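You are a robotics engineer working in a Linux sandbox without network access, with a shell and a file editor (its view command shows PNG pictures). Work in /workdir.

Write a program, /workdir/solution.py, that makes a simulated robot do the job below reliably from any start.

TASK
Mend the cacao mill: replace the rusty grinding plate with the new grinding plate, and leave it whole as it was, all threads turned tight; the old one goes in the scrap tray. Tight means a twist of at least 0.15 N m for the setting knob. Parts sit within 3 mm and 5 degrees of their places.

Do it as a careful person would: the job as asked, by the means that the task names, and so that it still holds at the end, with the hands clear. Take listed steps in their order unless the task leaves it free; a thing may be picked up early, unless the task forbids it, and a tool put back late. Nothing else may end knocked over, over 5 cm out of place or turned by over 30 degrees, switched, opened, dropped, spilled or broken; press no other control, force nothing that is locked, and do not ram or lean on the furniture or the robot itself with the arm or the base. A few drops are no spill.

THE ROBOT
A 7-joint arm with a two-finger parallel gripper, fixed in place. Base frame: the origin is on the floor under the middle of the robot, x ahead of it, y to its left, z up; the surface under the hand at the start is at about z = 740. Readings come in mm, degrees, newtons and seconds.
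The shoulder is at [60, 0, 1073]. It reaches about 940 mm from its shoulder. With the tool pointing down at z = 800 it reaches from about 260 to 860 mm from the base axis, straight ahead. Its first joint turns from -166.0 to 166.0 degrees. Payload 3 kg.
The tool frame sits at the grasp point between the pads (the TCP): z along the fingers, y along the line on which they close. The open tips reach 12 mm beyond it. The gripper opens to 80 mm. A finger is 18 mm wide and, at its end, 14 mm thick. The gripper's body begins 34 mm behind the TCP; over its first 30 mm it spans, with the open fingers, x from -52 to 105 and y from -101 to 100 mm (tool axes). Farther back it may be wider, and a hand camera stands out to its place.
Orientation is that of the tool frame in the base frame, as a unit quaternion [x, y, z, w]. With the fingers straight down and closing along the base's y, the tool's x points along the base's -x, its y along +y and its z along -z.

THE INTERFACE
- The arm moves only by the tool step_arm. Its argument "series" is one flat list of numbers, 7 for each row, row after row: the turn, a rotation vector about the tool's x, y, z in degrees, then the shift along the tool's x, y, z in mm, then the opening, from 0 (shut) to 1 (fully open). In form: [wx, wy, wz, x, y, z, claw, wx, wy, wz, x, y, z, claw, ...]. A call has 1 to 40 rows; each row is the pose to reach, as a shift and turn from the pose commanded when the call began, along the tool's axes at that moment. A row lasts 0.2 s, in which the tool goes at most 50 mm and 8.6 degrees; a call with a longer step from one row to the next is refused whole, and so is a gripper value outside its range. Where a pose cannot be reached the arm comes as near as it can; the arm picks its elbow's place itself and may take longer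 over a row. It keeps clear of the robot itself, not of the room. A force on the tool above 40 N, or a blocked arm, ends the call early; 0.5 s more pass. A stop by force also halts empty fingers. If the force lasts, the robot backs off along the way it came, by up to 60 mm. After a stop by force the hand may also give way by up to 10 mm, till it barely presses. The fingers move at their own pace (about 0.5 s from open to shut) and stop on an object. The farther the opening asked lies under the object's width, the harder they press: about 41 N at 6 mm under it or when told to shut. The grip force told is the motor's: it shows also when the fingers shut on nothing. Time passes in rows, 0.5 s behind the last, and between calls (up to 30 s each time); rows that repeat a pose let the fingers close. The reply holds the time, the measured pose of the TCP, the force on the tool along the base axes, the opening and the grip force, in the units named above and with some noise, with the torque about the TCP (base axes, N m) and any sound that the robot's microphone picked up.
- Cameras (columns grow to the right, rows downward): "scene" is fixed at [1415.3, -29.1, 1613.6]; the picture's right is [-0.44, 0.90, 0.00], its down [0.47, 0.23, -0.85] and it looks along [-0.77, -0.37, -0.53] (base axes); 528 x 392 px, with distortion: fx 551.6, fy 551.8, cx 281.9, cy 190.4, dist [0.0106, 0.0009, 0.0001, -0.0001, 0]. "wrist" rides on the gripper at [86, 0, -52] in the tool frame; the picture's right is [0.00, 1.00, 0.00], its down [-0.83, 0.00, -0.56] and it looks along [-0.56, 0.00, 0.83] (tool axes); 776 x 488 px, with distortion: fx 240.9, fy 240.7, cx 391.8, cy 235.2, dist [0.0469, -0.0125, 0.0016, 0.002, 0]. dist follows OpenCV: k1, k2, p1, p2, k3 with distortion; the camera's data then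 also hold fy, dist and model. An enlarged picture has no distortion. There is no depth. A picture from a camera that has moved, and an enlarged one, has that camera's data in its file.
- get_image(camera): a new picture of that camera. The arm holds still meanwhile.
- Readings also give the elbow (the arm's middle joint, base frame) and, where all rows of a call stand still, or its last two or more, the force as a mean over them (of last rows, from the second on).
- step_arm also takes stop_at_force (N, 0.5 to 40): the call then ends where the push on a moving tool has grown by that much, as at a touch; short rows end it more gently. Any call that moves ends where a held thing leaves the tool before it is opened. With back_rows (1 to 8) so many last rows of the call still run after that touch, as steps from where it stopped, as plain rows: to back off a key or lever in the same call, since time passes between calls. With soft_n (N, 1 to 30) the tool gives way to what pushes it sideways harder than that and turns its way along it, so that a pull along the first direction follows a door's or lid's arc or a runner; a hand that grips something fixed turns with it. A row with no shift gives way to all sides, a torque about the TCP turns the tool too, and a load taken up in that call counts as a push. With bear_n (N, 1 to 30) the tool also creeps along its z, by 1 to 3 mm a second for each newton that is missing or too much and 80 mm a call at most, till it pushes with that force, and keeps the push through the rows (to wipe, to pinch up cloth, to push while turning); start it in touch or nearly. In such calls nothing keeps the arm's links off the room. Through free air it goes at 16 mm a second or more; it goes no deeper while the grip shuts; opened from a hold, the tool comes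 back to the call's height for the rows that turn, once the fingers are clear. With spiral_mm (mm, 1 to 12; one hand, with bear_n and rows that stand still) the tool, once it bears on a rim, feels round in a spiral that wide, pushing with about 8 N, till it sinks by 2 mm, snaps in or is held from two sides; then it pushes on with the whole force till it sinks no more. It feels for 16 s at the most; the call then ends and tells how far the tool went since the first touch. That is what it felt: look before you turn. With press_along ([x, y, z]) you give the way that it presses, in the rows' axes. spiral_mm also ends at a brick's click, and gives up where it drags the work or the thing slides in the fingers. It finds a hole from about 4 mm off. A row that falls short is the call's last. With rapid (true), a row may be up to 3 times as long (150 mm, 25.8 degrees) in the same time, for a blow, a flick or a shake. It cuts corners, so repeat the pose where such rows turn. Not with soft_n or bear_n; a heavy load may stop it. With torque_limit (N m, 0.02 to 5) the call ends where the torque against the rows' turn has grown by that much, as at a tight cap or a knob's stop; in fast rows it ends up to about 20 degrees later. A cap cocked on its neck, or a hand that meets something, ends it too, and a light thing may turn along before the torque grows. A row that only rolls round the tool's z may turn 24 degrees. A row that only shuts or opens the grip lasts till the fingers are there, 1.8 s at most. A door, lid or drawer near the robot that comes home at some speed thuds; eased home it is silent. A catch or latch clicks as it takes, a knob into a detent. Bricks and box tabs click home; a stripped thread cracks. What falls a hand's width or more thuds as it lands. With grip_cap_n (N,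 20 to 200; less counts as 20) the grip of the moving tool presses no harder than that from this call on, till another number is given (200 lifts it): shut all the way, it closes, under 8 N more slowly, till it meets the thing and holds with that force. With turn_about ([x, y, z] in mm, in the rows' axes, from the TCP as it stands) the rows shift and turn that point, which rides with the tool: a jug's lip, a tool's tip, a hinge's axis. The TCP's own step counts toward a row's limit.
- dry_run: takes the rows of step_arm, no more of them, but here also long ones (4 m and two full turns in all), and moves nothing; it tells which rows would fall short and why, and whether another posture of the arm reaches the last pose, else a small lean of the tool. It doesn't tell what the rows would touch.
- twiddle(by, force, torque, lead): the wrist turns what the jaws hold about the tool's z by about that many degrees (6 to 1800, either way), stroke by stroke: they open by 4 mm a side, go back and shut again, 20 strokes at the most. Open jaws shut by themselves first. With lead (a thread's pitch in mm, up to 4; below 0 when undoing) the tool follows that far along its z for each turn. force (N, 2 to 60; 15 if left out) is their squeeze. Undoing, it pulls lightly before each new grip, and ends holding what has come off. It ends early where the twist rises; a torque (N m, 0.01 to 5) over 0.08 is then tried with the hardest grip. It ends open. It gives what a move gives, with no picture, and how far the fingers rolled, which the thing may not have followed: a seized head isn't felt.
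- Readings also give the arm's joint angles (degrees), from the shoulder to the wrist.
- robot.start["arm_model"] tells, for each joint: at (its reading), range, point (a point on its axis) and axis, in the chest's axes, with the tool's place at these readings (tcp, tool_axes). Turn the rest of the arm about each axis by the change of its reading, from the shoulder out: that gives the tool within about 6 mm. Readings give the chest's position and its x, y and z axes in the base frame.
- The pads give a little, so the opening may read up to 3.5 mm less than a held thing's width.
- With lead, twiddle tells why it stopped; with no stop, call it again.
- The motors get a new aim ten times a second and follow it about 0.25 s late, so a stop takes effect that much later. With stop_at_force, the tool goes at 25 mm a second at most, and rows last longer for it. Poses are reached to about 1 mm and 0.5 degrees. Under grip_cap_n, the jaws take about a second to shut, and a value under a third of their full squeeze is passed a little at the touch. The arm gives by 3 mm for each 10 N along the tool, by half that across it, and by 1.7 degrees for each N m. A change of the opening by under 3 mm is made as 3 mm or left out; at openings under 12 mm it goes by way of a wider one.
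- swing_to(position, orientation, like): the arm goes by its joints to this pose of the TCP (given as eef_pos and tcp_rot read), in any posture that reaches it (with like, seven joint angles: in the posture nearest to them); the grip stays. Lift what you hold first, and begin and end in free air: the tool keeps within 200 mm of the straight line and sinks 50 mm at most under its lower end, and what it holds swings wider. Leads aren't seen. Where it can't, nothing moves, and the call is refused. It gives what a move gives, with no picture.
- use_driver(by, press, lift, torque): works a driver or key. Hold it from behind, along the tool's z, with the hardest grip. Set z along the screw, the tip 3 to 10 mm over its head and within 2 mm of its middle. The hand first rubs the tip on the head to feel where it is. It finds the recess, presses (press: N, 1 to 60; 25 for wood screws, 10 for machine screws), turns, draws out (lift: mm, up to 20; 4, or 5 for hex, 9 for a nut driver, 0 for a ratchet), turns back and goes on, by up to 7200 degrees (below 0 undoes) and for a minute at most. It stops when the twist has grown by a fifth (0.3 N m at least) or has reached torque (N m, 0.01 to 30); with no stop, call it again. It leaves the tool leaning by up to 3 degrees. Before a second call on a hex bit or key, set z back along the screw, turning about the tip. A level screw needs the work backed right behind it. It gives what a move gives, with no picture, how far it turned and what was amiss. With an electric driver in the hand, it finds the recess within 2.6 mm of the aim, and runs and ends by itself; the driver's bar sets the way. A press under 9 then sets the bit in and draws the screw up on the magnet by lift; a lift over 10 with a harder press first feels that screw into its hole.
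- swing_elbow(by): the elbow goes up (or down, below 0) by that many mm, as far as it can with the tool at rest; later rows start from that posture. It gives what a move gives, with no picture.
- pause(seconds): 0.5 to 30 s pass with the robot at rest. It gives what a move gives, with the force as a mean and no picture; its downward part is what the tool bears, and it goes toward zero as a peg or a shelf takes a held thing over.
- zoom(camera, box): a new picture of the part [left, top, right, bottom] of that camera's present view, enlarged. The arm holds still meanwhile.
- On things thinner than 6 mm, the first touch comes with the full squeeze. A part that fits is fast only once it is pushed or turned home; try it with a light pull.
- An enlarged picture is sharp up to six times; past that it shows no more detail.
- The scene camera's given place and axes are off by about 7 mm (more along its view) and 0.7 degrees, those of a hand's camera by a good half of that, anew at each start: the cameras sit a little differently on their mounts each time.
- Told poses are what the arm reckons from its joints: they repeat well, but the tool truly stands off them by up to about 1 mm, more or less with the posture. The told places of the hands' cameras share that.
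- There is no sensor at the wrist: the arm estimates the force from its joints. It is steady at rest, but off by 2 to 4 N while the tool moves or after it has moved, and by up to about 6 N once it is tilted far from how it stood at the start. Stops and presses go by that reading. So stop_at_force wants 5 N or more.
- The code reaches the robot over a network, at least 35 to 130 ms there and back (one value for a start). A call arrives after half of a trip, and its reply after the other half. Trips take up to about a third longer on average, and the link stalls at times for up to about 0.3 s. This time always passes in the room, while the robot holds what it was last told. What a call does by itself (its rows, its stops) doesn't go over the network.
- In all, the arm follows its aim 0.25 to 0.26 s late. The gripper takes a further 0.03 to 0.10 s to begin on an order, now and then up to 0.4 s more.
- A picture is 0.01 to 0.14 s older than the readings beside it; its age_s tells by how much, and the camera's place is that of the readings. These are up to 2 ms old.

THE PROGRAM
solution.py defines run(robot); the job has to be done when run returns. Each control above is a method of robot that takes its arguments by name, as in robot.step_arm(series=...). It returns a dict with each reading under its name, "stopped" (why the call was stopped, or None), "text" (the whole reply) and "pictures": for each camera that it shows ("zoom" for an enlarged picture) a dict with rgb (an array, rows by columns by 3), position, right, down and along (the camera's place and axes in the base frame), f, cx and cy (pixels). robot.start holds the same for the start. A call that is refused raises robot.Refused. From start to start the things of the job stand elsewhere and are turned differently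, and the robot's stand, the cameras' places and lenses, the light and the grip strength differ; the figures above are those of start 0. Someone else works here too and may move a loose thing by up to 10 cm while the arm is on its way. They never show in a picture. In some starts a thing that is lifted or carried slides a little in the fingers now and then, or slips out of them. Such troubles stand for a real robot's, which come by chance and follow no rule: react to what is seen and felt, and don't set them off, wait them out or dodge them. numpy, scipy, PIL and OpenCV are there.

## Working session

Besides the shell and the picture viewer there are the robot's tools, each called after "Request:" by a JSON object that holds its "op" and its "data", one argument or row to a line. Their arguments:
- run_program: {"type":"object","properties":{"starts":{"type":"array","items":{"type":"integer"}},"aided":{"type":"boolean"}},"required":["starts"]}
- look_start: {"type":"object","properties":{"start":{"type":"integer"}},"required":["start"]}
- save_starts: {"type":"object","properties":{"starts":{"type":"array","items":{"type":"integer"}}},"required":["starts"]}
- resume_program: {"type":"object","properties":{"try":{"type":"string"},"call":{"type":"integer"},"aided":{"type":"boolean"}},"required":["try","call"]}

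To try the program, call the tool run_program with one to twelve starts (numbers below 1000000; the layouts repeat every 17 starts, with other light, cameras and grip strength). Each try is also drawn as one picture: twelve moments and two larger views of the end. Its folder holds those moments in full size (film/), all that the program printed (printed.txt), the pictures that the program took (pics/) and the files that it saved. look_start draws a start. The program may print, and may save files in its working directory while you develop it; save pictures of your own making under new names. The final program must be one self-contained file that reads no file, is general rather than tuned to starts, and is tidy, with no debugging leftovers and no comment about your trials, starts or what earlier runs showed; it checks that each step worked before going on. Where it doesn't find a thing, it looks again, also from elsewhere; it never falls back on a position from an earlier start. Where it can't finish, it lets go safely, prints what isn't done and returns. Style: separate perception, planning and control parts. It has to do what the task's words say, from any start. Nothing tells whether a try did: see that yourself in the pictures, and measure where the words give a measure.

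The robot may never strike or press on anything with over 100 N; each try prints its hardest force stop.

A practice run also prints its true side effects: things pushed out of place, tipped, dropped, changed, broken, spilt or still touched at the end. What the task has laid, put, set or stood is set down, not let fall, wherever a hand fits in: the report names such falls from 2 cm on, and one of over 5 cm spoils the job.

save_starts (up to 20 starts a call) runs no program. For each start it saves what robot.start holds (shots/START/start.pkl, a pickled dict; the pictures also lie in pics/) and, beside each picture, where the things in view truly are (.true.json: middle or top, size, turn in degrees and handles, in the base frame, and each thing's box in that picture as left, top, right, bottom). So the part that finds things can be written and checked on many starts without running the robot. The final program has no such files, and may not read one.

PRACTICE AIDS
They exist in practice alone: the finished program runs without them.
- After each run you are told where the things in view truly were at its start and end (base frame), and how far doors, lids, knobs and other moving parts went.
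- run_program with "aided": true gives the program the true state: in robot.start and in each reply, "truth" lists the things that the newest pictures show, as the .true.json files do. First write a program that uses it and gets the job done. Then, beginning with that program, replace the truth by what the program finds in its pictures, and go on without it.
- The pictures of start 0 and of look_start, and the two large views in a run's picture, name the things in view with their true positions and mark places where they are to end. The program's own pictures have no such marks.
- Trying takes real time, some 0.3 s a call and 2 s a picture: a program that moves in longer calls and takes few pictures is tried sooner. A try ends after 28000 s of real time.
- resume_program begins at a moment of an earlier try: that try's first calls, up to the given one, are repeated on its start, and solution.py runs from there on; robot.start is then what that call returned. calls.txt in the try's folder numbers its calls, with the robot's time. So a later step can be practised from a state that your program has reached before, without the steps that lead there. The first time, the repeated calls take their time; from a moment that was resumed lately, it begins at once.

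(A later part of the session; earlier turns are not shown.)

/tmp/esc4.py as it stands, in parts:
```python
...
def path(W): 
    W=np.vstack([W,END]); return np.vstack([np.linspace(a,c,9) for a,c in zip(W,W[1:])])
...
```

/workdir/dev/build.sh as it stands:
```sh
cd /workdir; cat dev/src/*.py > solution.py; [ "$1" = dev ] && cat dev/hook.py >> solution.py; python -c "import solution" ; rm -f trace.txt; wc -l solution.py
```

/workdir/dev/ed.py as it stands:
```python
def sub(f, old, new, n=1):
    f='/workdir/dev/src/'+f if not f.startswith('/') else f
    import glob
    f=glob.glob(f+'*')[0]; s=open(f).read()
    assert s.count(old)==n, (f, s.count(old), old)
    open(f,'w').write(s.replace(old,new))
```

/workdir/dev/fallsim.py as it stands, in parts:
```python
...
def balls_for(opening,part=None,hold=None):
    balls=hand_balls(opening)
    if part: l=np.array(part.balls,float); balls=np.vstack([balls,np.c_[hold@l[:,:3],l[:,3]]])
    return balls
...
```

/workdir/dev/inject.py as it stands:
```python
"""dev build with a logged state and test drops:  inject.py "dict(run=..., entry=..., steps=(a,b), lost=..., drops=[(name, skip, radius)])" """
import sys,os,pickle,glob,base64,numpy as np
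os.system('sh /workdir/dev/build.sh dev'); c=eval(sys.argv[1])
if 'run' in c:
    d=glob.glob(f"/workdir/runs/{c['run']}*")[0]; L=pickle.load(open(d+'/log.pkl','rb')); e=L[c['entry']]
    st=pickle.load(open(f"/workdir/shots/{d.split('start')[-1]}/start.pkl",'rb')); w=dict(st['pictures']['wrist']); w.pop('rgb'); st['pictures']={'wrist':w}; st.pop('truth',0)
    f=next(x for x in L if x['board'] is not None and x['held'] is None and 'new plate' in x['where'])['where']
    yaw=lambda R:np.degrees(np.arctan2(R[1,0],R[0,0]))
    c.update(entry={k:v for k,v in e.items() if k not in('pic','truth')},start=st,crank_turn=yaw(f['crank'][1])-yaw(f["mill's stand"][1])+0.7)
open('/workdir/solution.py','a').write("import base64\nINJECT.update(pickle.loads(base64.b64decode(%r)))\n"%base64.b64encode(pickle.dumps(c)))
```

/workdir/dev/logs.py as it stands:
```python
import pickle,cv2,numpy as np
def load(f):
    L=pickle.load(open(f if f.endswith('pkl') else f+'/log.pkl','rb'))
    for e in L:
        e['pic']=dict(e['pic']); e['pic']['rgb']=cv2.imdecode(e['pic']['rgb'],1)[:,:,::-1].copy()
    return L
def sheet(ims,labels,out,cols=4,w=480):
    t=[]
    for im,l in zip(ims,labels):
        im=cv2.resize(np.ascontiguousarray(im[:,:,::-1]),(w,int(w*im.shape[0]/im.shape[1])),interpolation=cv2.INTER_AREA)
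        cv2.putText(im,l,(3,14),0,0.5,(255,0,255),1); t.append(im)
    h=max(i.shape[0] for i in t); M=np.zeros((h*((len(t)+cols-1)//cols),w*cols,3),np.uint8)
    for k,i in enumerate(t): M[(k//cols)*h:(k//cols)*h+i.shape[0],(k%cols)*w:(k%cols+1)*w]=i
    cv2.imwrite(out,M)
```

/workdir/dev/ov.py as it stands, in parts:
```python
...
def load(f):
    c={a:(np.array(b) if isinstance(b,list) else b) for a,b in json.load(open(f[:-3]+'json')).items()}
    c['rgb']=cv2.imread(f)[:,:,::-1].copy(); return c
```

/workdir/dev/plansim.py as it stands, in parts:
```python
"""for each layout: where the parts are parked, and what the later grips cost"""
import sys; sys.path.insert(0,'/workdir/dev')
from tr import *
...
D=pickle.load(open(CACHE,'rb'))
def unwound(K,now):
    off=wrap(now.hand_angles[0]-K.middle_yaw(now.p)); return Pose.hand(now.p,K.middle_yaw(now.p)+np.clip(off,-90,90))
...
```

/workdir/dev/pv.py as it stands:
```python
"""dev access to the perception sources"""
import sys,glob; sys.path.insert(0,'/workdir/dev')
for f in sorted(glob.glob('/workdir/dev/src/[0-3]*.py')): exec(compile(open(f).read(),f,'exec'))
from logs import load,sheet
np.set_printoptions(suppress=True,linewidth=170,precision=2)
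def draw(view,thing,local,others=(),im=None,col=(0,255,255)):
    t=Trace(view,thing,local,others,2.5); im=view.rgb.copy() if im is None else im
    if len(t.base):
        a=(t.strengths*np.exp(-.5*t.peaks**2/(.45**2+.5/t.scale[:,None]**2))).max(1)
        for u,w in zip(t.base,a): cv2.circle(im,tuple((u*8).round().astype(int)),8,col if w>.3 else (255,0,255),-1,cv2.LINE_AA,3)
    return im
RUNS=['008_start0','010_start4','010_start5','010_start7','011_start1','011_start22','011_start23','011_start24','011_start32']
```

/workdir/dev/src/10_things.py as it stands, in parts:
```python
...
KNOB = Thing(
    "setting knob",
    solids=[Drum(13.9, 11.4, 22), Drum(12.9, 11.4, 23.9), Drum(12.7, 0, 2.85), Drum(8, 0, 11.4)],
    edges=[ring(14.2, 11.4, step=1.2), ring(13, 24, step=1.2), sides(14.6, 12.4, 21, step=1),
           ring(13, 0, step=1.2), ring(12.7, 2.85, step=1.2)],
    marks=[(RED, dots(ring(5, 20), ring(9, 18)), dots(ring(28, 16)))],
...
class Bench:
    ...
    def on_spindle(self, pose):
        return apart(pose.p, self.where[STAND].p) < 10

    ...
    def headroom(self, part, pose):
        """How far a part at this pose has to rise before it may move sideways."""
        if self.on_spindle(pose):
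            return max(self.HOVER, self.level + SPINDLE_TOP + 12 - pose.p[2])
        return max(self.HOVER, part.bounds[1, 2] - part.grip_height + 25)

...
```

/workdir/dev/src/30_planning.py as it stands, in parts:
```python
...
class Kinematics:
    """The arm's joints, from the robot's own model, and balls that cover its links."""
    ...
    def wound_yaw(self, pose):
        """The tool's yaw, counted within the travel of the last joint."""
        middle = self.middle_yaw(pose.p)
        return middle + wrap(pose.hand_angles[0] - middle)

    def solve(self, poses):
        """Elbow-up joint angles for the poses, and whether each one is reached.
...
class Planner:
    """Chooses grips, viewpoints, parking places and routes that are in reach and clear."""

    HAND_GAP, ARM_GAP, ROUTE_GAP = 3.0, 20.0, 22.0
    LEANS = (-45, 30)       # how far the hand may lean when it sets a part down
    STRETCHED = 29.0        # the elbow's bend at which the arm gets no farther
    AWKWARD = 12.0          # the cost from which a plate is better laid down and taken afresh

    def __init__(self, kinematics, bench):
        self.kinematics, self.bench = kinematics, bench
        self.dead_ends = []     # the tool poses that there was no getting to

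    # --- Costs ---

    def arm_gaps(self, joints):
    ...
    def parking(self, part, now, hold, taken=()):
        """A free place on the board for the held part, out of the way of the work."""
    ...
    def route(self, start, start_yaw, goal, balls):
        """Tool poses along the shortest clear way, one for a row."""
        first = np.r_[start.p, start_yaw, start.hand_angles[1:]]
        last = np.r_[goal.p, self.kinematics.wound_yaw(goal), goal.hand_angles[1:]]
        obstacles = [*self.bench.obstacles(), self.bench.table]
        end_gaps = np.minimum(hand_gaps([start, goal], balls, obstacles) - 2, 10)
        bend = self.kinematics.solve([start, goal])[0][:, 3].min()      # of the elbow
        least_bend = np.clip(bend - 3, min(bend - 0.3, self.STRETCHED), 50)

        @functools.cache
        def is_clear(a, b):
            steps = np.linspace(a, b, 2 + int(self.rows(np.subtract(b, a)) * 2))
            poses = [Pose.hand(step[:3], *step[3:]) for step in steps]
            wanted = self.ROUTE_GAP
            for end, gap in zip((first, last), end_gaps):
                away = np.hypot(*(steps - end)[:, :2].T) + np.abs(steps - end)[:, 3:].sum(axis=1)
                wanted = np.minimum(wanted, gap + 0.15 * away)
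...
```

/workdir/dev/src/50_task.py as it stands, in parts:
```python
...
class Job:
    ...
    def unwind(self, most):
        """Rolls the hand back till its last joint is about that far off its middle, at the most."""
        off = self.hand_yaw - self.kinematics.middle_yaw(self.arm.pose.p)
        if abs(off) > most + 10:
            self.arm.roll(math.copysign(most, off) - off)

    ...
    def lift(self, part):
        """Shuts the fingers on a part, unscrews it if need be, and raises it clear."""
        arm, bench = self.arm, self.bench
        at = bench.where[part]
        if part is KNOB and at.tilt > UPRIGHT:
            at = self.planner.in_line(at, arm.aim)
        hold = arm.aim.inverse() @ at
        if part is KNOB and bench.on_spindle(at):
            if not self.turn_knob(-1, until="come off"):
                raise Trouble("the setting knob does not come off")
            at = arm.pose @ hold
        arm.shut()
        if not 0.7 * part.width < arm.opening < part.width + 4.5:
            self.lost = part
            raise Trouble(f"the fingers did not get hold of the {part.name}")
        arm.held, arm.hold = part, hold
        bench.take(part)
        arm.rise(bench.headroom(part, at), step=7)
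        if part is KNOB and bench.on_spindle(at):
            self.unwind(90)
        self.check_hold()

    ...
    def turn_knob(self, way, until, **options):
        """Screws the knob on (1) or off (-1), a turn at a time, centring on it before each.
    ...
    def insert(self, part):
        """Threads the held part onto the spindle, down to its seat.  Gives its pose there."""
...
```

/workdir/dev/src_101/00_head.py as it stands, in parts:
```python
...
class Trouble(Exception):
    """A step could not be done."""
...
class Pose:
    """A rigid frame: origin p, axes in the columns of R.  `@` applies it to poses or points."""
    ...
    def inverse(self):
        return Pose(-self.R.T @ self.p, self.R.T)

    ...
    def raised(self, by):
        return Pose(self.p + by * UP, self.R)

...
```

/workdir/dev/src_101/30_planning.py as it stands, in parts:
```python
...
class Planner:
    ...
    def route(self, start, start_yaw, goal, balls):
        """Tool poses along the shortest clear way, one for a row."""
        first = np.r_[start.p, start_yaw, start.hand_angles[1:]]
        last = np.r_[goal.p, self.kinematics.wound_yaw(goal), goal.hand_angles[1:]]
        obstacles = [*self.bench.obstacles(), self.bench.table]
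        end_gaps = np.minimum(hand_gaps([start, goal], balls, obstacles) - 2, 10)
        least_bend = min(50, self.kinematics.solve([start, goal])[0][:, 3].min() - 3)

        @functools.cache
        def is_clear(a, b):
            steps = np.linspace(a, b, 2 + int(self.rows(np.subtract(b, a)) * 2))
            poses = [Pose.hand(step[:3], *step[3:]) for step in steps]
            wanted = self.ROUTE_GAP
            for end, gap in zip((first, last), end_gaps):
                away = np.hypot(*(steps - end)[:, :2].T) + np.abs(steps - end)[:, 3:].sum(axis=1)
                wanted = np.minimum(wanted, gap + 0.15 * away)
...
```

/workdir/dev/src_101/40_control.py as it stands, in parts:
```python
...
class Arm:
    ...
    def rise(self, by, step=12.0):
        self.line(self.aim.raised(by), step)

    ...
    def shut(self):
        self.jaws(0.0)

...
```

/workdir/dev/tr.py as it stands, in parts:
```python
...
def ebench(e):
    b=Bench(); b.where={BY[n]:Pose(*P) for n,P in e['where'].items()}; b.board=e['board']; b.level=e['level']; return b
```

```bash
cd /workdir; python - <<'E'
import sys; sys.path.insert(0,'/workdir/dev')
from ed import sub
sub('30','''        bend = self.kinematics.solve([start, goal])[0][:, 3].min()      # of the elbow
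        least_bend = np.clip(bend - 3, min(bend - 0.3, self.STRETCHED), 50)
''','''        least_bend = min(50, self.kinematics.solve([start, goal])[0][:, 3].min() - 3)
''')
sub('30','''    STRETCHED = 29.0        # the elbow's bend at which the arm gets no farther
''','')
sub('50','''        hold = arm.aim.inverse() @ at
        if part is KNOB and bench.on_spindle(at):
            if not self.turn_knob(-1, until="come off"):
                raise Trouble("the setting knob does not come off")
            at = arm.pose @ hold
        arm.shut()
''','''        hold, above = arm.aim.inverse() @ at, arm.aim.raised(bench.headroom(part, at))
        screwed = part is KNOB and bench.on_spindle(at)
        if screwed and not self.turn_knob(-1, until="come off"):
            raise Trouble("the setting knob does not come off")
        arm.shut()
''')
sub('50','''        arm.rise(bench.headroom(part, at), step=7)
        if part is KNOB and bench.on_spindle(at):
            self.unwind(90)
''','''        arm.rise(above.p[2] - arm.aim.p[2], step=7)
        if screwed:
            self.unwind(90)
''')
E
cat > /tmp/t702c.py <<'E'
import pickle,numpy as np,sys,time
sys.path.insert(0,'/workdir/dev')
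from plansim import *
from fallsim import balls_for
np.set_printoptions(suppress=True,precision=0,linewidth=200)
st,R=pickle.load(open('runs/103_start702/rec.pkl','rb')); L=pickle.load(open('runs/103_start702/log.pkl','rb'))
for lay,(st,e) in [('702',(st,L[27]))]+[(l,D[l][1:]) for l in sorted(D)]:
    K=Kinematics(st); b=ebench(e); pl=Planner(K,b); now=unwound(K,Pose(e['p'],e['R'])); now.p[2]=b.level+141+21+45; hold=Pose(*e['held'][1:])
    pk=pl.parking(KNOB,now,hold); goal=(pk@hold.inverse()).raised(45); t=time.time()
    try: P=pl.route(now,K.wound_yaw(now),goal,balls_for(28,KNOB,hold)); print(lay,len(P),'top',max(p.p[2] for p in P).round(),'least elbow',K.solve(P)[0][:,3].min().round(),'%.1fs'%(time.time()-t))
    except Trouble as x: print(lay,x)
E
OMP_NUM_THREADS=1 python /tmp/t702c.py; sed -n '/def lift/,/def check_hold/p' dev/src/50_task.py; python - <<'E'
import pickle
L=pickle.load(open('/workdir/runs/103_start702/log.pkl','rb'))
for i in (58,59): print(i,L[i]['tag'],L[i]['held'],list(L[i]['where']))
E
tail -5 runs/103_start702/calls.txt
```

```text
702 18 top 989.0 least elbow 44.0 0.3s
0 17 top 979.0 least elbow 81.0 0.2s
1 13 top 956.0 least elbow 66.0 0.2s
2 10 top 955.0 least elbow 92.0 0.1s
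3 18 top 980.0 least elbow 71.0 0.2s
4 23 top 1004.0 least elbow 69.0 0.3s
5 18 top 988.0 least elbow 44.0 0.3s
6 18 top 988.0 least elbow 59.0 0.3s
7 13 top 955.0 least elbow 74.0 0.1s
8 13 top 955.0 least elbow 79.0 0.1s
9 17 top 959.0 least elbow 75.0 0.2s
10 13 top 956.0 least elbow 69.0 0.1s
11 21 top 1008.0 least elbow 45.0 0.2s
12 16 top 959.0 least elbow 82.0 0.2s
13 24 top 1004.0 least elbow 80.0 0.2s
14 19 top 980.0 least elbow 85.0 0.1s
15 18 top 988.0 least elbow 47.0 0.2s
16 19 top 979.0 least elbow 55.0 0.2s
    def lift(self, part):
        """Shuts the fingers on a part, unscrews it if need be, and raises it clear."""
        arm, bench = self.arm, self.bench
        at = bench.where[part]
        if part is KNOB and at.tilt > UPRIGHT:
            at = self.planner.in_line(at, arm.aim)
        hold, above = arm.aim.inverse() @ at, arm.aim.raised(bench.headroom(part, at))
        screwed = part is KNOB and bench.on_spindle(at)
        if screwed and not self.turn_knob(-1, until="come off"):
            raise Trouble("the setting knob does not come off")
        arm.shut()
        if not 0.7 * part.width < arm.opening < part.width + 4.5:
            self.lost = part
            raise Trouble(f"the fingers did not get hold of the {part.name}")
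        arm.held, arm.hold = part, hold
        bench.take(part)
        arm.rise(above.p[2] - arm.aim.p[2], step=7)
        if screwed:
            self.unwind(90)
        self.check_hold()

    def check_hold(self):
58 t556 None ["mill's stand", 'leaflet', 'scrap tray', 'new plate', 'setting knob', 'crank', 'runner', 'rusty plate']
59 t567 None ["mill's stand", 'leaflet', 'scrap tray', 'new plate', 'setting knob', 'crank', 'runner', 'rusty plate']
261 572.8 s step_arm
262 574.2 s step_arm
263 576.6 s step_arm
264 577.9 s step_arm
265 578.9 s step_arm
```

Request:
{"op": "save_starts", "data": {
  "starts": [702]
}}

```text
shots/702: start.pkl, pics/000_scene.true.json, pics/000_wrist.true.json
```

```bash
cd /workdir; ls; ls dev dev/src; md5sum solution.py /tmp/solution_101.py; diff -r dev/src dev/src_101
```

```text
dev
pics
runs
shots
solution.py
start0
dev:
LT.pkl
base.py
brief.py
build.sh
build_aided.sh
bundle.py
cal.pkl
cal2.pkl
calfit.py
calset.pkl
calset.py
caltest.py
creep.py
ed.py
fallsim.py
firstroute.py
hook.py
hook_pinch.py
hop.py
hopoff.py
hopoff2.py
inject.py
last.sh
layouts.pkl
logs.py
margin.py
mkleaf.py
mock.py
mockall.sh
mont.py
moves.py
ov.py
parkmc.py
parktest.py
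plansim.py
pv.py
replay.py
shp.py
solution_065.py
solution_073.py
src
src_052
src_054
src_061
src_063
src_070
src_073
src_082
src_087
src_090
src_097
src_101
src_before_tumble
src_tumble0
starts.py
stub.py
t213.py
tfall.py
tleaf.py
tprof.py
tr.py
zs.py

dev/src:
00_head.py
10_things.py
20_perception.py
30_planning.py
40_control.py
50_task.py
ae0e4b1e901ee1aadf4b4e1c69a6383e  solution.py
ae0e4b1e901ee1aadf4b4e1c69a6383e  /tmp/solution_101.py
diff -r dev/src/10_things.py dev/src_101/10_things.py
139c139
<     leans=(0, 5, -5), handles=((82.1, 0, 30),),
---
>     handles=((82.1, 0, 30),),
diff -r dev/src/30_planning.py dev/src_101/30_planning.py
142,147d141
< def finger_tips(opening):
<     """The corners of the fingers' ends."""
<     return np.array([(x, side * (opening / 2 + out), 12)
<                      for x in (-9, 9) for side in (-1, 1) for out in (0, 14)])
< 
< 
180c174
<         self.dead_ends = []     # the tool poses that there was no getting to
---
>         self.dead_ends = []     # the goals to which no route was found
220,226c214
<         opening = opening or part.opening
< 
<         # Beside the board, a finger tip may come down on its edge.
<         corners = finger_tips(opening)
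<         tips = np.array([hand @ corners for hand in hands])
<         caught = (tips[..., 2] < bench.level - 4) & (bench.margins(tips).min(axis=-1) > -4)
<         return self.costs(options, opening, ignore, least_gap) + 60 * caught.any(axis=1)
---
>         return self.costs(options, opening or part.opening, ignore, least_gap)
270c258
<             costs[len(part.leans):] += 1    # rather with its arm on the camera's side
---
>             costs[1] += 1       # rather with its arm on the camera's side
306c294,295
<                 grip = grip.raised(max(0, floor + 1.5 - (grip @ finger_tips(0))[:, 2].min()))
---
>                 tips = grip @ [(-9, 0, 12), (9, 0, 12)]
>                 grip = grip.raised(max(0, floor + 1.5 - tips[:, 2].min()))
diff -r dev/src/50_task.py dev/src_101/50_task.py
388d387
<                 self.planner.dead_ends.append(grip)
422,425c421,425
<         hold, above = arm.aim.inverse() @ at, arm.aim.raised(bench.headroom(part, at))
<         screwed = part is KNOB and bench.on_spindle(at)
<         if screwed and not self.turn_knob(-1, until="come off"):
<             raise Trouble("the setting knob does not come off")
---
>         hold = arm.aim.inverse() @ at
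>         if part is KNOB and bench.on_spindle(at):
>             if not self.turn_knob(-1, until="come off"):
>                 raise Trouble("the setting knob does not come off")
>             at = arm.pose @ hold
432,433c432,433
<         arm.rise(above.p[2] - arm.aim.p[2], step=7)
<         if screwed:
---
>         arm.rise(bench.headroom(part, at), step=7)
>         if part is KNOB and bench.on_spindle(at):
```

```bash
cd /workdir; sh dev/build.sh dev; python dev/inject.py "dict(run='103_start702',entry=59,steps=(5,6,7,8,9))"; wc -l solution.py
```

```text
2453 solution.py
2453 solution.py
2455 solution.py
```

Request:
{"op": "resume_program", "data": {
  "try": "103_start702",
  "call": 263
}}

```text
start 702: the program ran to its end; ended at 2344 s after 924 calls; force stops 0; side effects: none; picture: runs/105_start702/film.png
truly, at the start (base frame, mm): grinding plate middle [650.0, 492.0, 758.0], turned 13.0 degrees; mill runner middle [517.0, 655.0, 851.0], turned -90.0 degrees; copper hopper middle [517.0, 655.0, 850.0], turned -90.0 degrees; mill crank middle [517.0, 615.0, 898.0], turned -90.0 degrees; setting knob middle [517.0, 655.0, 905.0], turned -90.0 degrees; rusty grinding plate middle [517.0, 655.0, 806.0], turned -90.0 degrees; scrap top [477.0, 375.0, 756.0], turned -90.0 degrees
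truly, at the end (base frame, mm): grinding plate middle [516.0, 655.0, 806.0], turned -91.0 degrees; mill runner middle [517.0, 655.0, 851.0], turned -89.0 degrees; copper hopper middle [517.0, 655.0, 850.0], turned -89.0 degrees; mill crank middle [356.0, 678.0, 775.0], turned -90.0 degrees; cacao mill work board middle [477.0, 655.0, 746.0], turned -90.0 degrees; cacao mill stand middle [517.0, 655.0, 830.0], turned -90.0 degrees; scrap tray middle [477.0, 375.0, 762.0], turned -90.0 degrees
Setback: something keeps the fingers from the new plate
Done: fit the new plate
Done: fit the runner and hopper
Setback: the crank could not be taken
Setback: the crank could not be taken
Setback: the crank could not be taken
Setback: the crank slipped out of the fingers
Setback: the crank could not be taken
Setback: the crank could not be taken
Setback: the crank could not be taken
Setback: the crank could not be taken
Stopped: too many setbacks
Not done: fit the crank; screw the setting knob tight; see that the rusty plate is still in the tray
```

```bash
cd /workdir; ls runs/105_start702; wc -l runs/105_start702/trace.txt; cat runs/105_start702/printed.txt | tail -30; cat dev/tr.py | head -40
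```

```text
calls.txt
film
film.png
log.pkl
pics
printed.txt
rec.pkl
solution.py
trace.txt
534 runs/105_start702/trace.txt
Setback: something keeps the fingers from the new plate
Done: fit the new plate
Done: fit the runner and hopper
Setback: the crank could not be taken
Setback: the crank could not be taken
Setback: the crank could not be taken
Setback: the crank slipped out of the fingers
Setback: the crank could not be taken
Setback: the crank could not be taken
Setback: the crank could not be taken
Setback: the crank could not be taken
Stopped: too many setbacks
Not done: fit the crank; screw the setting knob tight; see that the rusty plate is still in the tray
"""truth helpers for perception tests"""
from pv import *
import pickle,json,glob
from logs import sheet
TN={KNOB:'setting knob',CRANK:'mill crank',RUNNER:'mill runner',OLD_PLATE:'rusty grinding plate',NEW_PLATE:'grinding plate',TRAY:'scrap tray',STAND:'cacao mill stand',LEAFLET:'leaflet'}
TC={HOPPER:(0,0,36),KNOB:(0,0,12),CRANK:(39.5,0,23),RUNNER:(0,0,37.5),OLD_PLATE:(0,0,8),NEW_PLATE:(0,0,8),TRAY:(0,0,10),STAND:(0,0,78)}
def true(T,th,myaw):
    if th is LEAFLET: t=T['leaflet']; return Pose.level(t['centre'][:2]+[740],t['yaw']+180)@Pose((0,96,0))
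    if th is TRAY: t=T['scrap']; return Pose.level(t['top'][:2]+[752],t['yaw'])
    t=T[TN[th]]; R=turn('z',t['yaw'])
    if th is CRANK: R=R@turn('y',t['tilt'])
    if th is NEW_PLATE and t['tilt']>3: R=Rotation.from_rotvec(-t['tilt']*heading(myaw),degrees=True).as_matrix()@R
    return Pose(np.array(t['centre'])-R@TC[th],R)
def shot(i):
    s=pickle.load(open(f'/workdir/shots/{i}/start.pkl','rb')); T={}
    for f in glob.glob(f'/workdir/shots/{i}/pics/*.true.json'):
        for t in json.load(open(f))['things']: T[t['name']]=t
    return s,T
def fingers(e):
    T=Pose(e['p'],e['R']); o=e['opening']/2; out=[]
    for s in (1,-1):
        F=T@Pose(R=np.diag([1,s,1]))
        out+=[Box((-10,o-1,-12),(11,o+16,13),F),Box((-12,o+5,-22),(12,o+28,0),F),Box((-12,o+14,-40),(14,o+45,-15),F)]
    return out+[Box((-30,-101,-100),(22,101,-33),T)]
CAL=pickle.load(open('/workdir/dev/cal2.pkl','rb'))[0]
BY={t.name:t for t in (*TN,HOPPER)}
def rlog(r): return load(glob.glob(f'/workdir/runs/{r}*')[0] if not r.startswith('/') else r)
def eview(e,load=True):
    T=Pose(e['p'],e['R']); near=hand_solids(T,e['opening'])
    if e['held'] and load: near+=BY[e['held'][0]].placed(T@Pose(*e['held'][1:]))
    return View(e['pic'],Pose(*e['mount']),near,e['cast'])
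def ebench(e):
    b=Bench(); b.where={BY[n]:Pose(*P) for n,P in e['where'].items()}; b.board=e['board']; b.level=e['level']; return b
```

View /workdir/runs/105_start702/film.png

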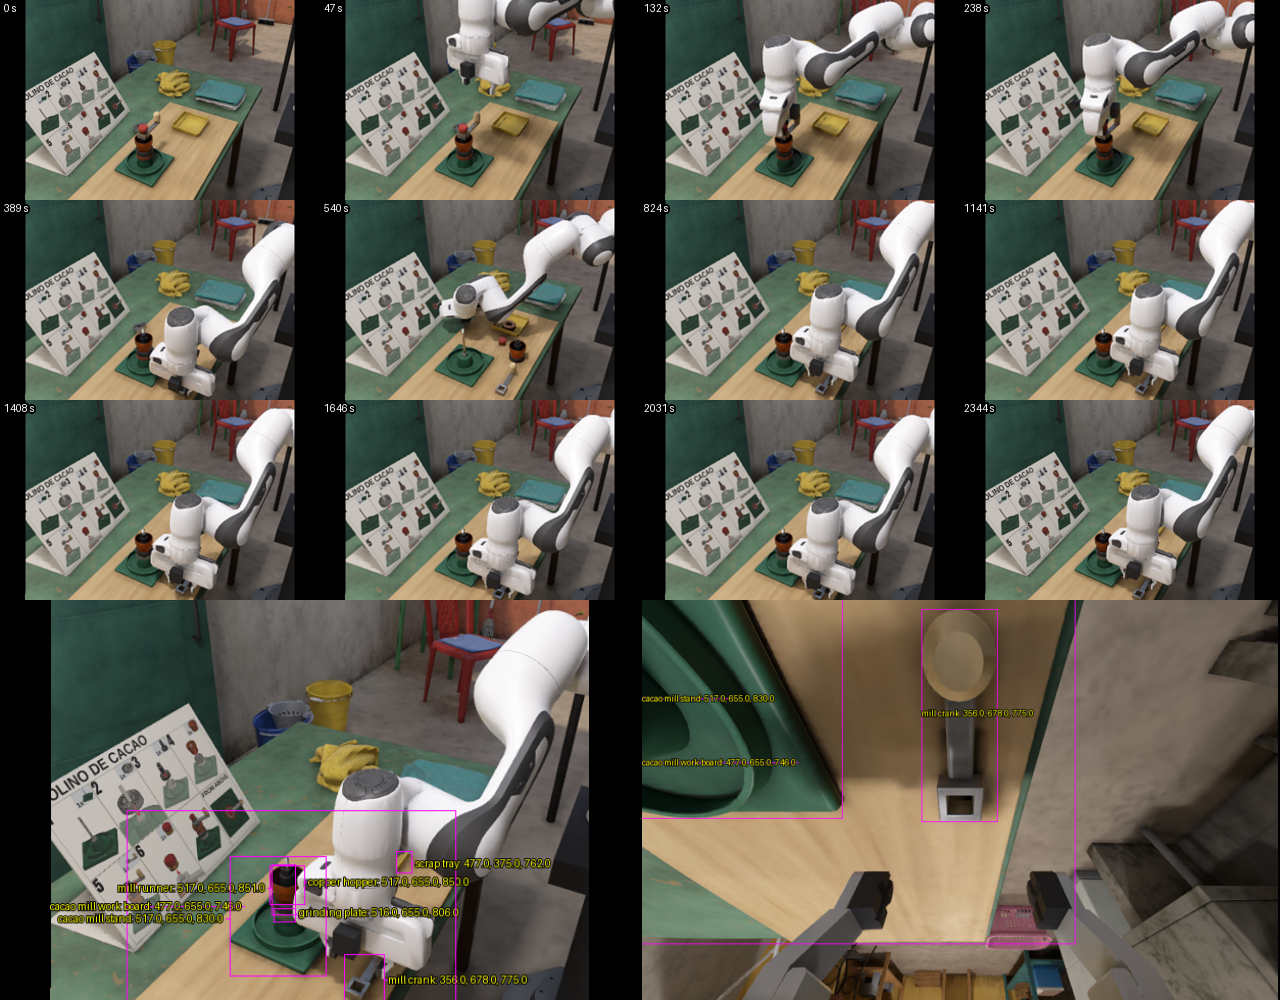

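```bash
cd /workdir; grep -n "Setback\|Done" runs/105_start702/trace.txt | head; awk 'NR>=95 && NR<=185' runs/105_start702/trace.txt | cut -c1-220; sed -n 360,445p dev/src/50_task.py
```

```text
 885.2   at [356.7 698.1 822.6] [90.  5.  0.] q [ 65.  53.   2.  76.   0.  46. -24.] gap 109
 885.2   measure crank [356.5 698.7 751.9] yaw -90 tilt 1 sup 0.65 #53
 894.2   feel True [-0.1  0.  -0.1] [-0.2 -0.1 -0.5]
 895.2   measure crank NONE sup 0.00 #54
 897.2 FIND crank
 897.2   measure crank [356.6 698.3 752.2] yaw -90 tilt 1 sup 0.69 #56
 897.2 TROUBLE ('the crank could not be taken',)
 897.2 BACK_OFF 
 905.4 FETCH crank
 906.9   at [357.1 698.9 822.1] [90.  5. -0.] q [ 65.  54.   3.  75.  -1.  47. -23.] gap 110
 906.9   measure crank [356.6 698.5 751.9] yaw -90 tilt 1 sup 0.71 #57
 914.7   feel True [0.2 0.2 0.3] [-0.6 -1.8 -1.9]
 916.6   measure crank NONE sup 0.00 #58
 918.6 FIND crank
 918.6   measure crank [356.5 698.4 752.1] yaw -90 tilt 1 sup 0.66 #60
 925.6   at [356.4 698.1 821.7] [90.  5. -0.] q [ 66.  53.   2.  75.   1.  47. -24.] gap 110
 925.6   measure crank [356.6 698.5 752. ] yaw -90 tilt 1 sup 0.65 #61
 933.9   feel True [ 0.1  0.4 -0.3] [-0.8 -1.   0.4]
 938.8   measure crank NONE sup 0.00 #62
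 940.8 FIND crank
 940.8   measure crank [356.7 698.4 752.2] yaw -90 tilt 0 sup 0.71 #64
 948.7   at [356.8 698.2 822.4] [90.  5.  0.] q [ 65.  53.   3.  76.   0.  46. -24.] gap 110
 948.7   measure crank [356.4 698.6 751.9] yaw -90 tilt 1 sup 0.68 #65
 957.1   feel True [-0.4  0.1 -0. ] [-0.3 -0.3 -0.2]
 962.0   measure crank NONE sup 0.00 #66
 964.0 FIND crank
 964.0   measure crank [356.6 698.1 752. ] yaw -90 tilt 1 sup 0.70 #68
 971.8   at [356.7 698.5 822. ] [90.  5.  0.] q [ 64.  53.   3.  75.  -0.  47. -24.] gap 110
 971.8   measure crank [356.6 698.3 751.9] yaw -90 tilt 1 sup 0.70 #69
 979.4   feel True [ 0.1  0.1 -0.4] [ 0.2 -1.2  0.3]
 982.3   measure crank NONE sup 0.00 #70
 984.3 FIND crank
 984.3   measure crank [356.4 698.2 752.1] yaw -90 tilt 0 sup 0.71 #72
 991.8   at [356.8 698.1 822.4] [90.  5. -0.] q [ 65.  53.   2.  75.   0.  47. -24.] gap 110
 991.8   measure crank [356.4 698.4 751.9] yaw -90 tilt 1 sup 0.64 #73
1000.8   feel True [-0.2 -0.2 -0.4] [-0.4 -1.  -0.5]
1003.8   measure crank NONE sup 0.00 #74
1005.8 FIND crank
1005.8   measure crank [356.8 698.5 752.1] yaw -90 tilt 1 sup 0.68 #76
1014.4   at [356.5 699.3 822. ] [90.  5. -0.] q [ 64.  54.   3.  75.  -1.  47. -24.] gap 110
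1014.4   measure crank [356.6 698.6 752. ] yaw -90 tilt 1 sup 0.70 #77
1022.7   feel True [-0.5 -0.3  0.2] [ 0.1 -0.4 -1.2]
1025.7   measure crank NONE sup 0.00 #78
1027.7 FIND crank
1027.7   measure crank [356.6 698.3 752.1] yaw -90 tilt 1 sup 0.71 #80
1035.2   at [357.1 698.7 822. ] [91.  5. -0.] q [ 65.  53.   2.  75.   0.  47. -24.] gap 111
1035.2   measure crank [356.6 698.5 752. ] yaw -90 tilt 1 sup 0.69 #81
1044.0   feel True [-0.1  0.2  0.3] [-0.1 -1.2 -1.1]
1049.0   measure crank NONE sup 0.00 #82
1050.9 FIND crank
1050.9   measure crank [356.4 698.4 752.1] yaw -90 tilt 1 sup 0.70 #84
1058.8   at [356.7 698.5 822.3] [90.  5.  0.] q [ 64.  53.   3.  75.  -0.  47. -24.] gap 109
1058.8   measure crank [356.5 698.6 751.9] yaw -90 tilt 1 sup 0.68 #85
1066.5   feel True [-0.1 -0.2  0.3] [-0.9 -1.1 -0.7]
1068.5   measure crank NONE sup 0.00 #86
1070.4 FIND crank
1070.4   measure crank [356.3 698.2 752.1] yaw -90 tilt 1 sup 0.69 #88
1078.5   at [356.2 698.5 821.4] [90.  5.  0.] q [ 66.  53.   2.  75.   1.  47. -24.] gap 110
1078.5   measure crank [356.3 698.4 751.9] yaw -90 tilt 1 sup 0.69 #89
1087.0   feel True [ 0.2 -0.1 -0. ] [-1.2 -0.8 -0.8]
1088.0   measure crank NONE sup 0.00 #90
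1089.9 FIND crank
1089.9   measure crank [356.5 698.4 752.1] yaw -90 tilt 1 sup 0.68 #92
1098.1   at [356.3 698.2 822.2] [90.  5.  0.] q [ 65.  53.   2.  75.   0.  47. -24.] gap 110
1098.1   measure crank [356.5 698.6 751.9] yaw -90 tilt 1 sup 0.68 #93
1106.6   feel True [ 0.2  0.1 -0.1] [ 0.7 -1.1 -0.5]
1107.5   measure crank NONE sup 0.00 #94
1109.5 FIND crank
1109.5   measure crank [356.6 698.7 752.1] yaw -90 tilt 1 sup 0.69 #96
1109.5 TROUBLE ('the crank could not be taken',)
1109.5 BACK_OFF 
1118.5 FETCH crank
1120.0   at [356.4 698.7 822.3] [90.  5. -0.] q [ 65.  53.   3.  75.  -0.  47. -24.] gap 110
1120.0   measure crank [356.6 698.9 752.1] yaw -90 tilt 0 sup 0.70 #97
1128.9   feel True [ 0.2  0.1 -0.1] [-0.1 -1.  -0.6]
1130.8   measure crank NONE sup 0.00 #98
1132.8 FIND crank
1132.8   measure crank [356.7 698.2 752.1] yaw -90 tilt 1 sup 0.70 #100
1140.6   at [356.8 698.3 822.4] [90.  5. -0.] q [ 65.  53.   2.  75.   1.  47. -24.] gap 110
1140.6   measure crank [356.5 698.5 751.7] yaw -90 tilt 1 sup 0.69 #101
1147.9   feel True [-0.3  0.7 -0.3] [ 0.3 -0.8 -0.7]
1152.9   measure crank NONE sup 0.00 #102
1154.8 FIND crank
1154.8   measure crank [356.7 698.3 752.2] yaw -90 tilt 1 sup 0.68 #104
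1162.4   at [356.9 698.  822.6] [90.  5.  0.] q [ 65.  53.   2.  75.   0.  47. -24.] gap 110
1162.4   measure crank [356.7 698.5 752.1] yaw -90 tilt 1 sup 0.68 #105
1170.8   feel True [0.  0.2 0.1] [-0.4 -1.1  0.3]
1171.8   measure crank NONE sup 0.00 #106
1173.8 FIND crank
1173.8   measure crank [356.5 698.3 752.2] yaw -90 tilt 1 sup 0.69 #108
1182.2   at [356.7 698.4 822. ] [90.  5. -0.] q [ 64.  53.   3.  75.  -1.  46. -24.] gap 109
                self.stand_up()
                continue
            at = bench.where[part]
            at_mill = seats or bench.on_spindle(at)
            grip = self.planner.grip(part, arm.pose, seats, len(laid)) if at_mill else None
            if grip:
                if self.approach(part, grip, part.opening):
                    self.lift(part)
            elif self.approach(part, self.planner.any_grip(part, at), part.opening - 10):
                self.lift(part)
                if seats:
                    self.park(avoid=laid if part is NEW_PLATE else laid[1:])
                    laid.append(bench.where[part])
        raise Trouble(f"the {part.name} could not be taken")

    def approach(self, part, grip, opening):
        """Brings the open fingers round a part.  Tells whether it lay where it was expected."""
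        arm, bench = self.arm, self.bench
        above = grip.raised(bench.headroom(part, bench.where[part]))
        arm.aim_opening = opening
        self.travel(above)
        grip = self.correct_grip(part, grip, above, any_turn=True)
        if grip is None:
            return False
        arm.line(grip.raised(25))
        if not arm.feel(grip, 3):
            short = arm.height_over(grip)
            if short > (12 if bench.is_toppled(part) else 3):   # the hopper is wide enough for that
                self.planner.dead_ends.append(grip)
                raise Trouble(f"something keeps the fingers from the {part.name}")
            if short > 3 or part in bench.fallen:               # the finger tips have met the board
                grip = grip.raised(short + 1.5)
        arm.settle(grip)
        if part not in bench.fallen:
            grip = self.correct_grip(part, grip, above)
            if grip is None:
                return False
            arm.settle(grip)
        return True

    def correct_grip(self, part, grip, above, any_turn=False):
        """The grip, shifted to where the part is seen now; None if it has to be planned anew."""
        bench, before = self.bench, self.bench.where[part]
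        if not self.eyes.confirm(part, any_turn=any_turn):
            self.arm.line(above)
            if bench.on_spindle(before):
                self.keep_track(STAND)
            self.find(part)
            return None
        motion = bench.where[part] @ before.inverse()
        if grip.distance_to(motion @ grip) > 5 or before.angle_to(bench.where[part]) > 8:
            self.arm.line(above)
            return None
        yaw, lean, _ = grip.hand_angles
        return Pose.hand(motion @ grip.p, yaw + motion.yaw, lean)

    def lift(self, part):
        """Shuts the fingers on a part, unscrews it if need be, and raises it clear."""
        arm, bench = self.arm, self.bench
        at = bench.where[part]
        if part is KNOB and at.tilt > UPRIGHT:
            at = self.planner.in_line(at, arm.aim)
        hold, above = arm.aim.inverse() @ at, arm.aim.raised(bench.headroom(part, at))
        screwed = part is KNOB and bench.on_spindle(at)
        if screwed and not self.turn_knob(-1, until="come off"):
            raise Trouble("the setting knob does not come off")
        arm.shut()
        if not 0.7 * part.width < arm.opening < part.width + 4.5:
            self.lost = part
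            raise Trouble(f"the fingers did not get hold of the {part.name}")
        arm.held, arm.hold = part, hold
        bench.take(part)
        arm.rise(above.p[2] - arm.aim.p[2], step=7)
        if screwed:
            self.unwind(90)
        self.check_hold()

    def check_hold(self):
        """Looks how the part sits in the fingers.  Tells whether that could be seen."""
        hold = self.eyes.held_part()
        self.arm.hold = hold or self.arm.hold
        return hold is not None

    def turn_knob(self, way, until, **options):
        """Screws the knob on (1) or off (-1), a turn at a time, centring on it before each.
```

```bash
cd /workdir; cp -r dev/src dev/src_105
cp dev/src_101/10_things.py dev/src/10_things.py
cp dev/src_101/50_task.py dev/src/50_task.py
python - <<'E'
import sys; sys.path.insert(0,'/workdir/dev')
from ed import sub
sub('30', "costs[len(part.leans):] += 1    # rather with its arm on the camera's side", "costs[1] += 1       # rather with its arm on the camera's side")
sub('50', """                raise Trouble(f"something keeps the fingers from the {part.name}")""", """                self.planner.dead_ends.append(grip)
                raise Trouble(f"something keeps the fingers from the {part.name}")""")
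E
diff -r dev/src dev/src_101; sh dev/build.sh; python -m py_compile solution.py && echo compiled; awk 'length>100' solution.py | wc -l; grep -n -i "pickle\|open(\|trace\|truth\|start [0-9]" solution.py; python -m pyflakes solution.py 2>&1 | head; md5sum solution.py; cp solution.py /tmp/solution_106.py; cp -r dev/src dev/src_106
```

```text
diff -r dev/src/30_planning.py dev/src_101/30_planning.py
142,147d141
< def finger_tips(opening):
<     """The corners of the fingers' ends."""
<     return np.array([(x, side * (opening / 2 + out), 12)
<                      for x in (-9, 9) for side in (-1, 1) for out in (0, 14)])
< 
< 
180c174
<         self.dead_ends = []     # the tool poses that there was no getting to
---
>         self.dead_ends = []     # the goals to which no route was found
220,226c214
<         opening = opening or part.opening
< 
<         # Beside the board, a finger tip may come down on its edge.
<         corners = finger_tips(opening)
<         tips = np.array([hand @ corners for hand in hands])
<         caught = (tips[..., 2] < bench.level - 4) & (bench.margins(tips).min(axis=-1) > -4)
<         return self.costs(options, opening, ignore, least_gap) + 60 * caught.any(axis=1)
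---
>         return self.costs(options, opening or part.opening, ignore, least_gap)
306c294,295
<                 grip = grip.raised(max(0, floor + 1.5 - (grip @ finger_tips(0))[:, 2].min()))
---
>                 tips = grip @ [(-9, 0, 12), (9, 0, 12)]
>                 grip = grip.raised(max(0, floor + 1.5 - tips[:, 2].min()))
diff -r dev/src/50_task.py dev/src_101/50_task.py
388d387
<                 self.planner.dead_ends.append(grip)
2340 solution.py
compiled
0
650:class Trace:
706:        if reach and self.trace(reach):
709:            if self.trace(4 * width + 1):
713:    def trace(self, reach):
715:        traces, slopes = [], []
717:            trace = Trace(view, thing, place(self.unknowns), others, reach)
718:            traces.append(trace)
719:            slopes.append(np.column_stack([trace.offsets(place(self.unknowns + step)) / 0.05
722:        self.peaks = np.vstack([trace.peaks for trace in traces])
723:        self.strengths = np.vstack([trace.strengths for trace in traces])
724:        self.pixel = np.concatenate([1 / trace.scale for trace in traces])[:, None]
800:        trace = Trace(view, sketch, back @ pose, (), reach=0)
801:        ways = np.round(np.degrees(np.arctan2(*trace.normals.T[::-1])) / 15).astype(int) % 12
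802:        x, y = np.clip(trace.base + offsets[:, None], 0, view.size - 1).astype(int).T
python3.13: No module named pyflakes
198bf8caf1239c3e13ba3f4708894ca8  solution.py
```

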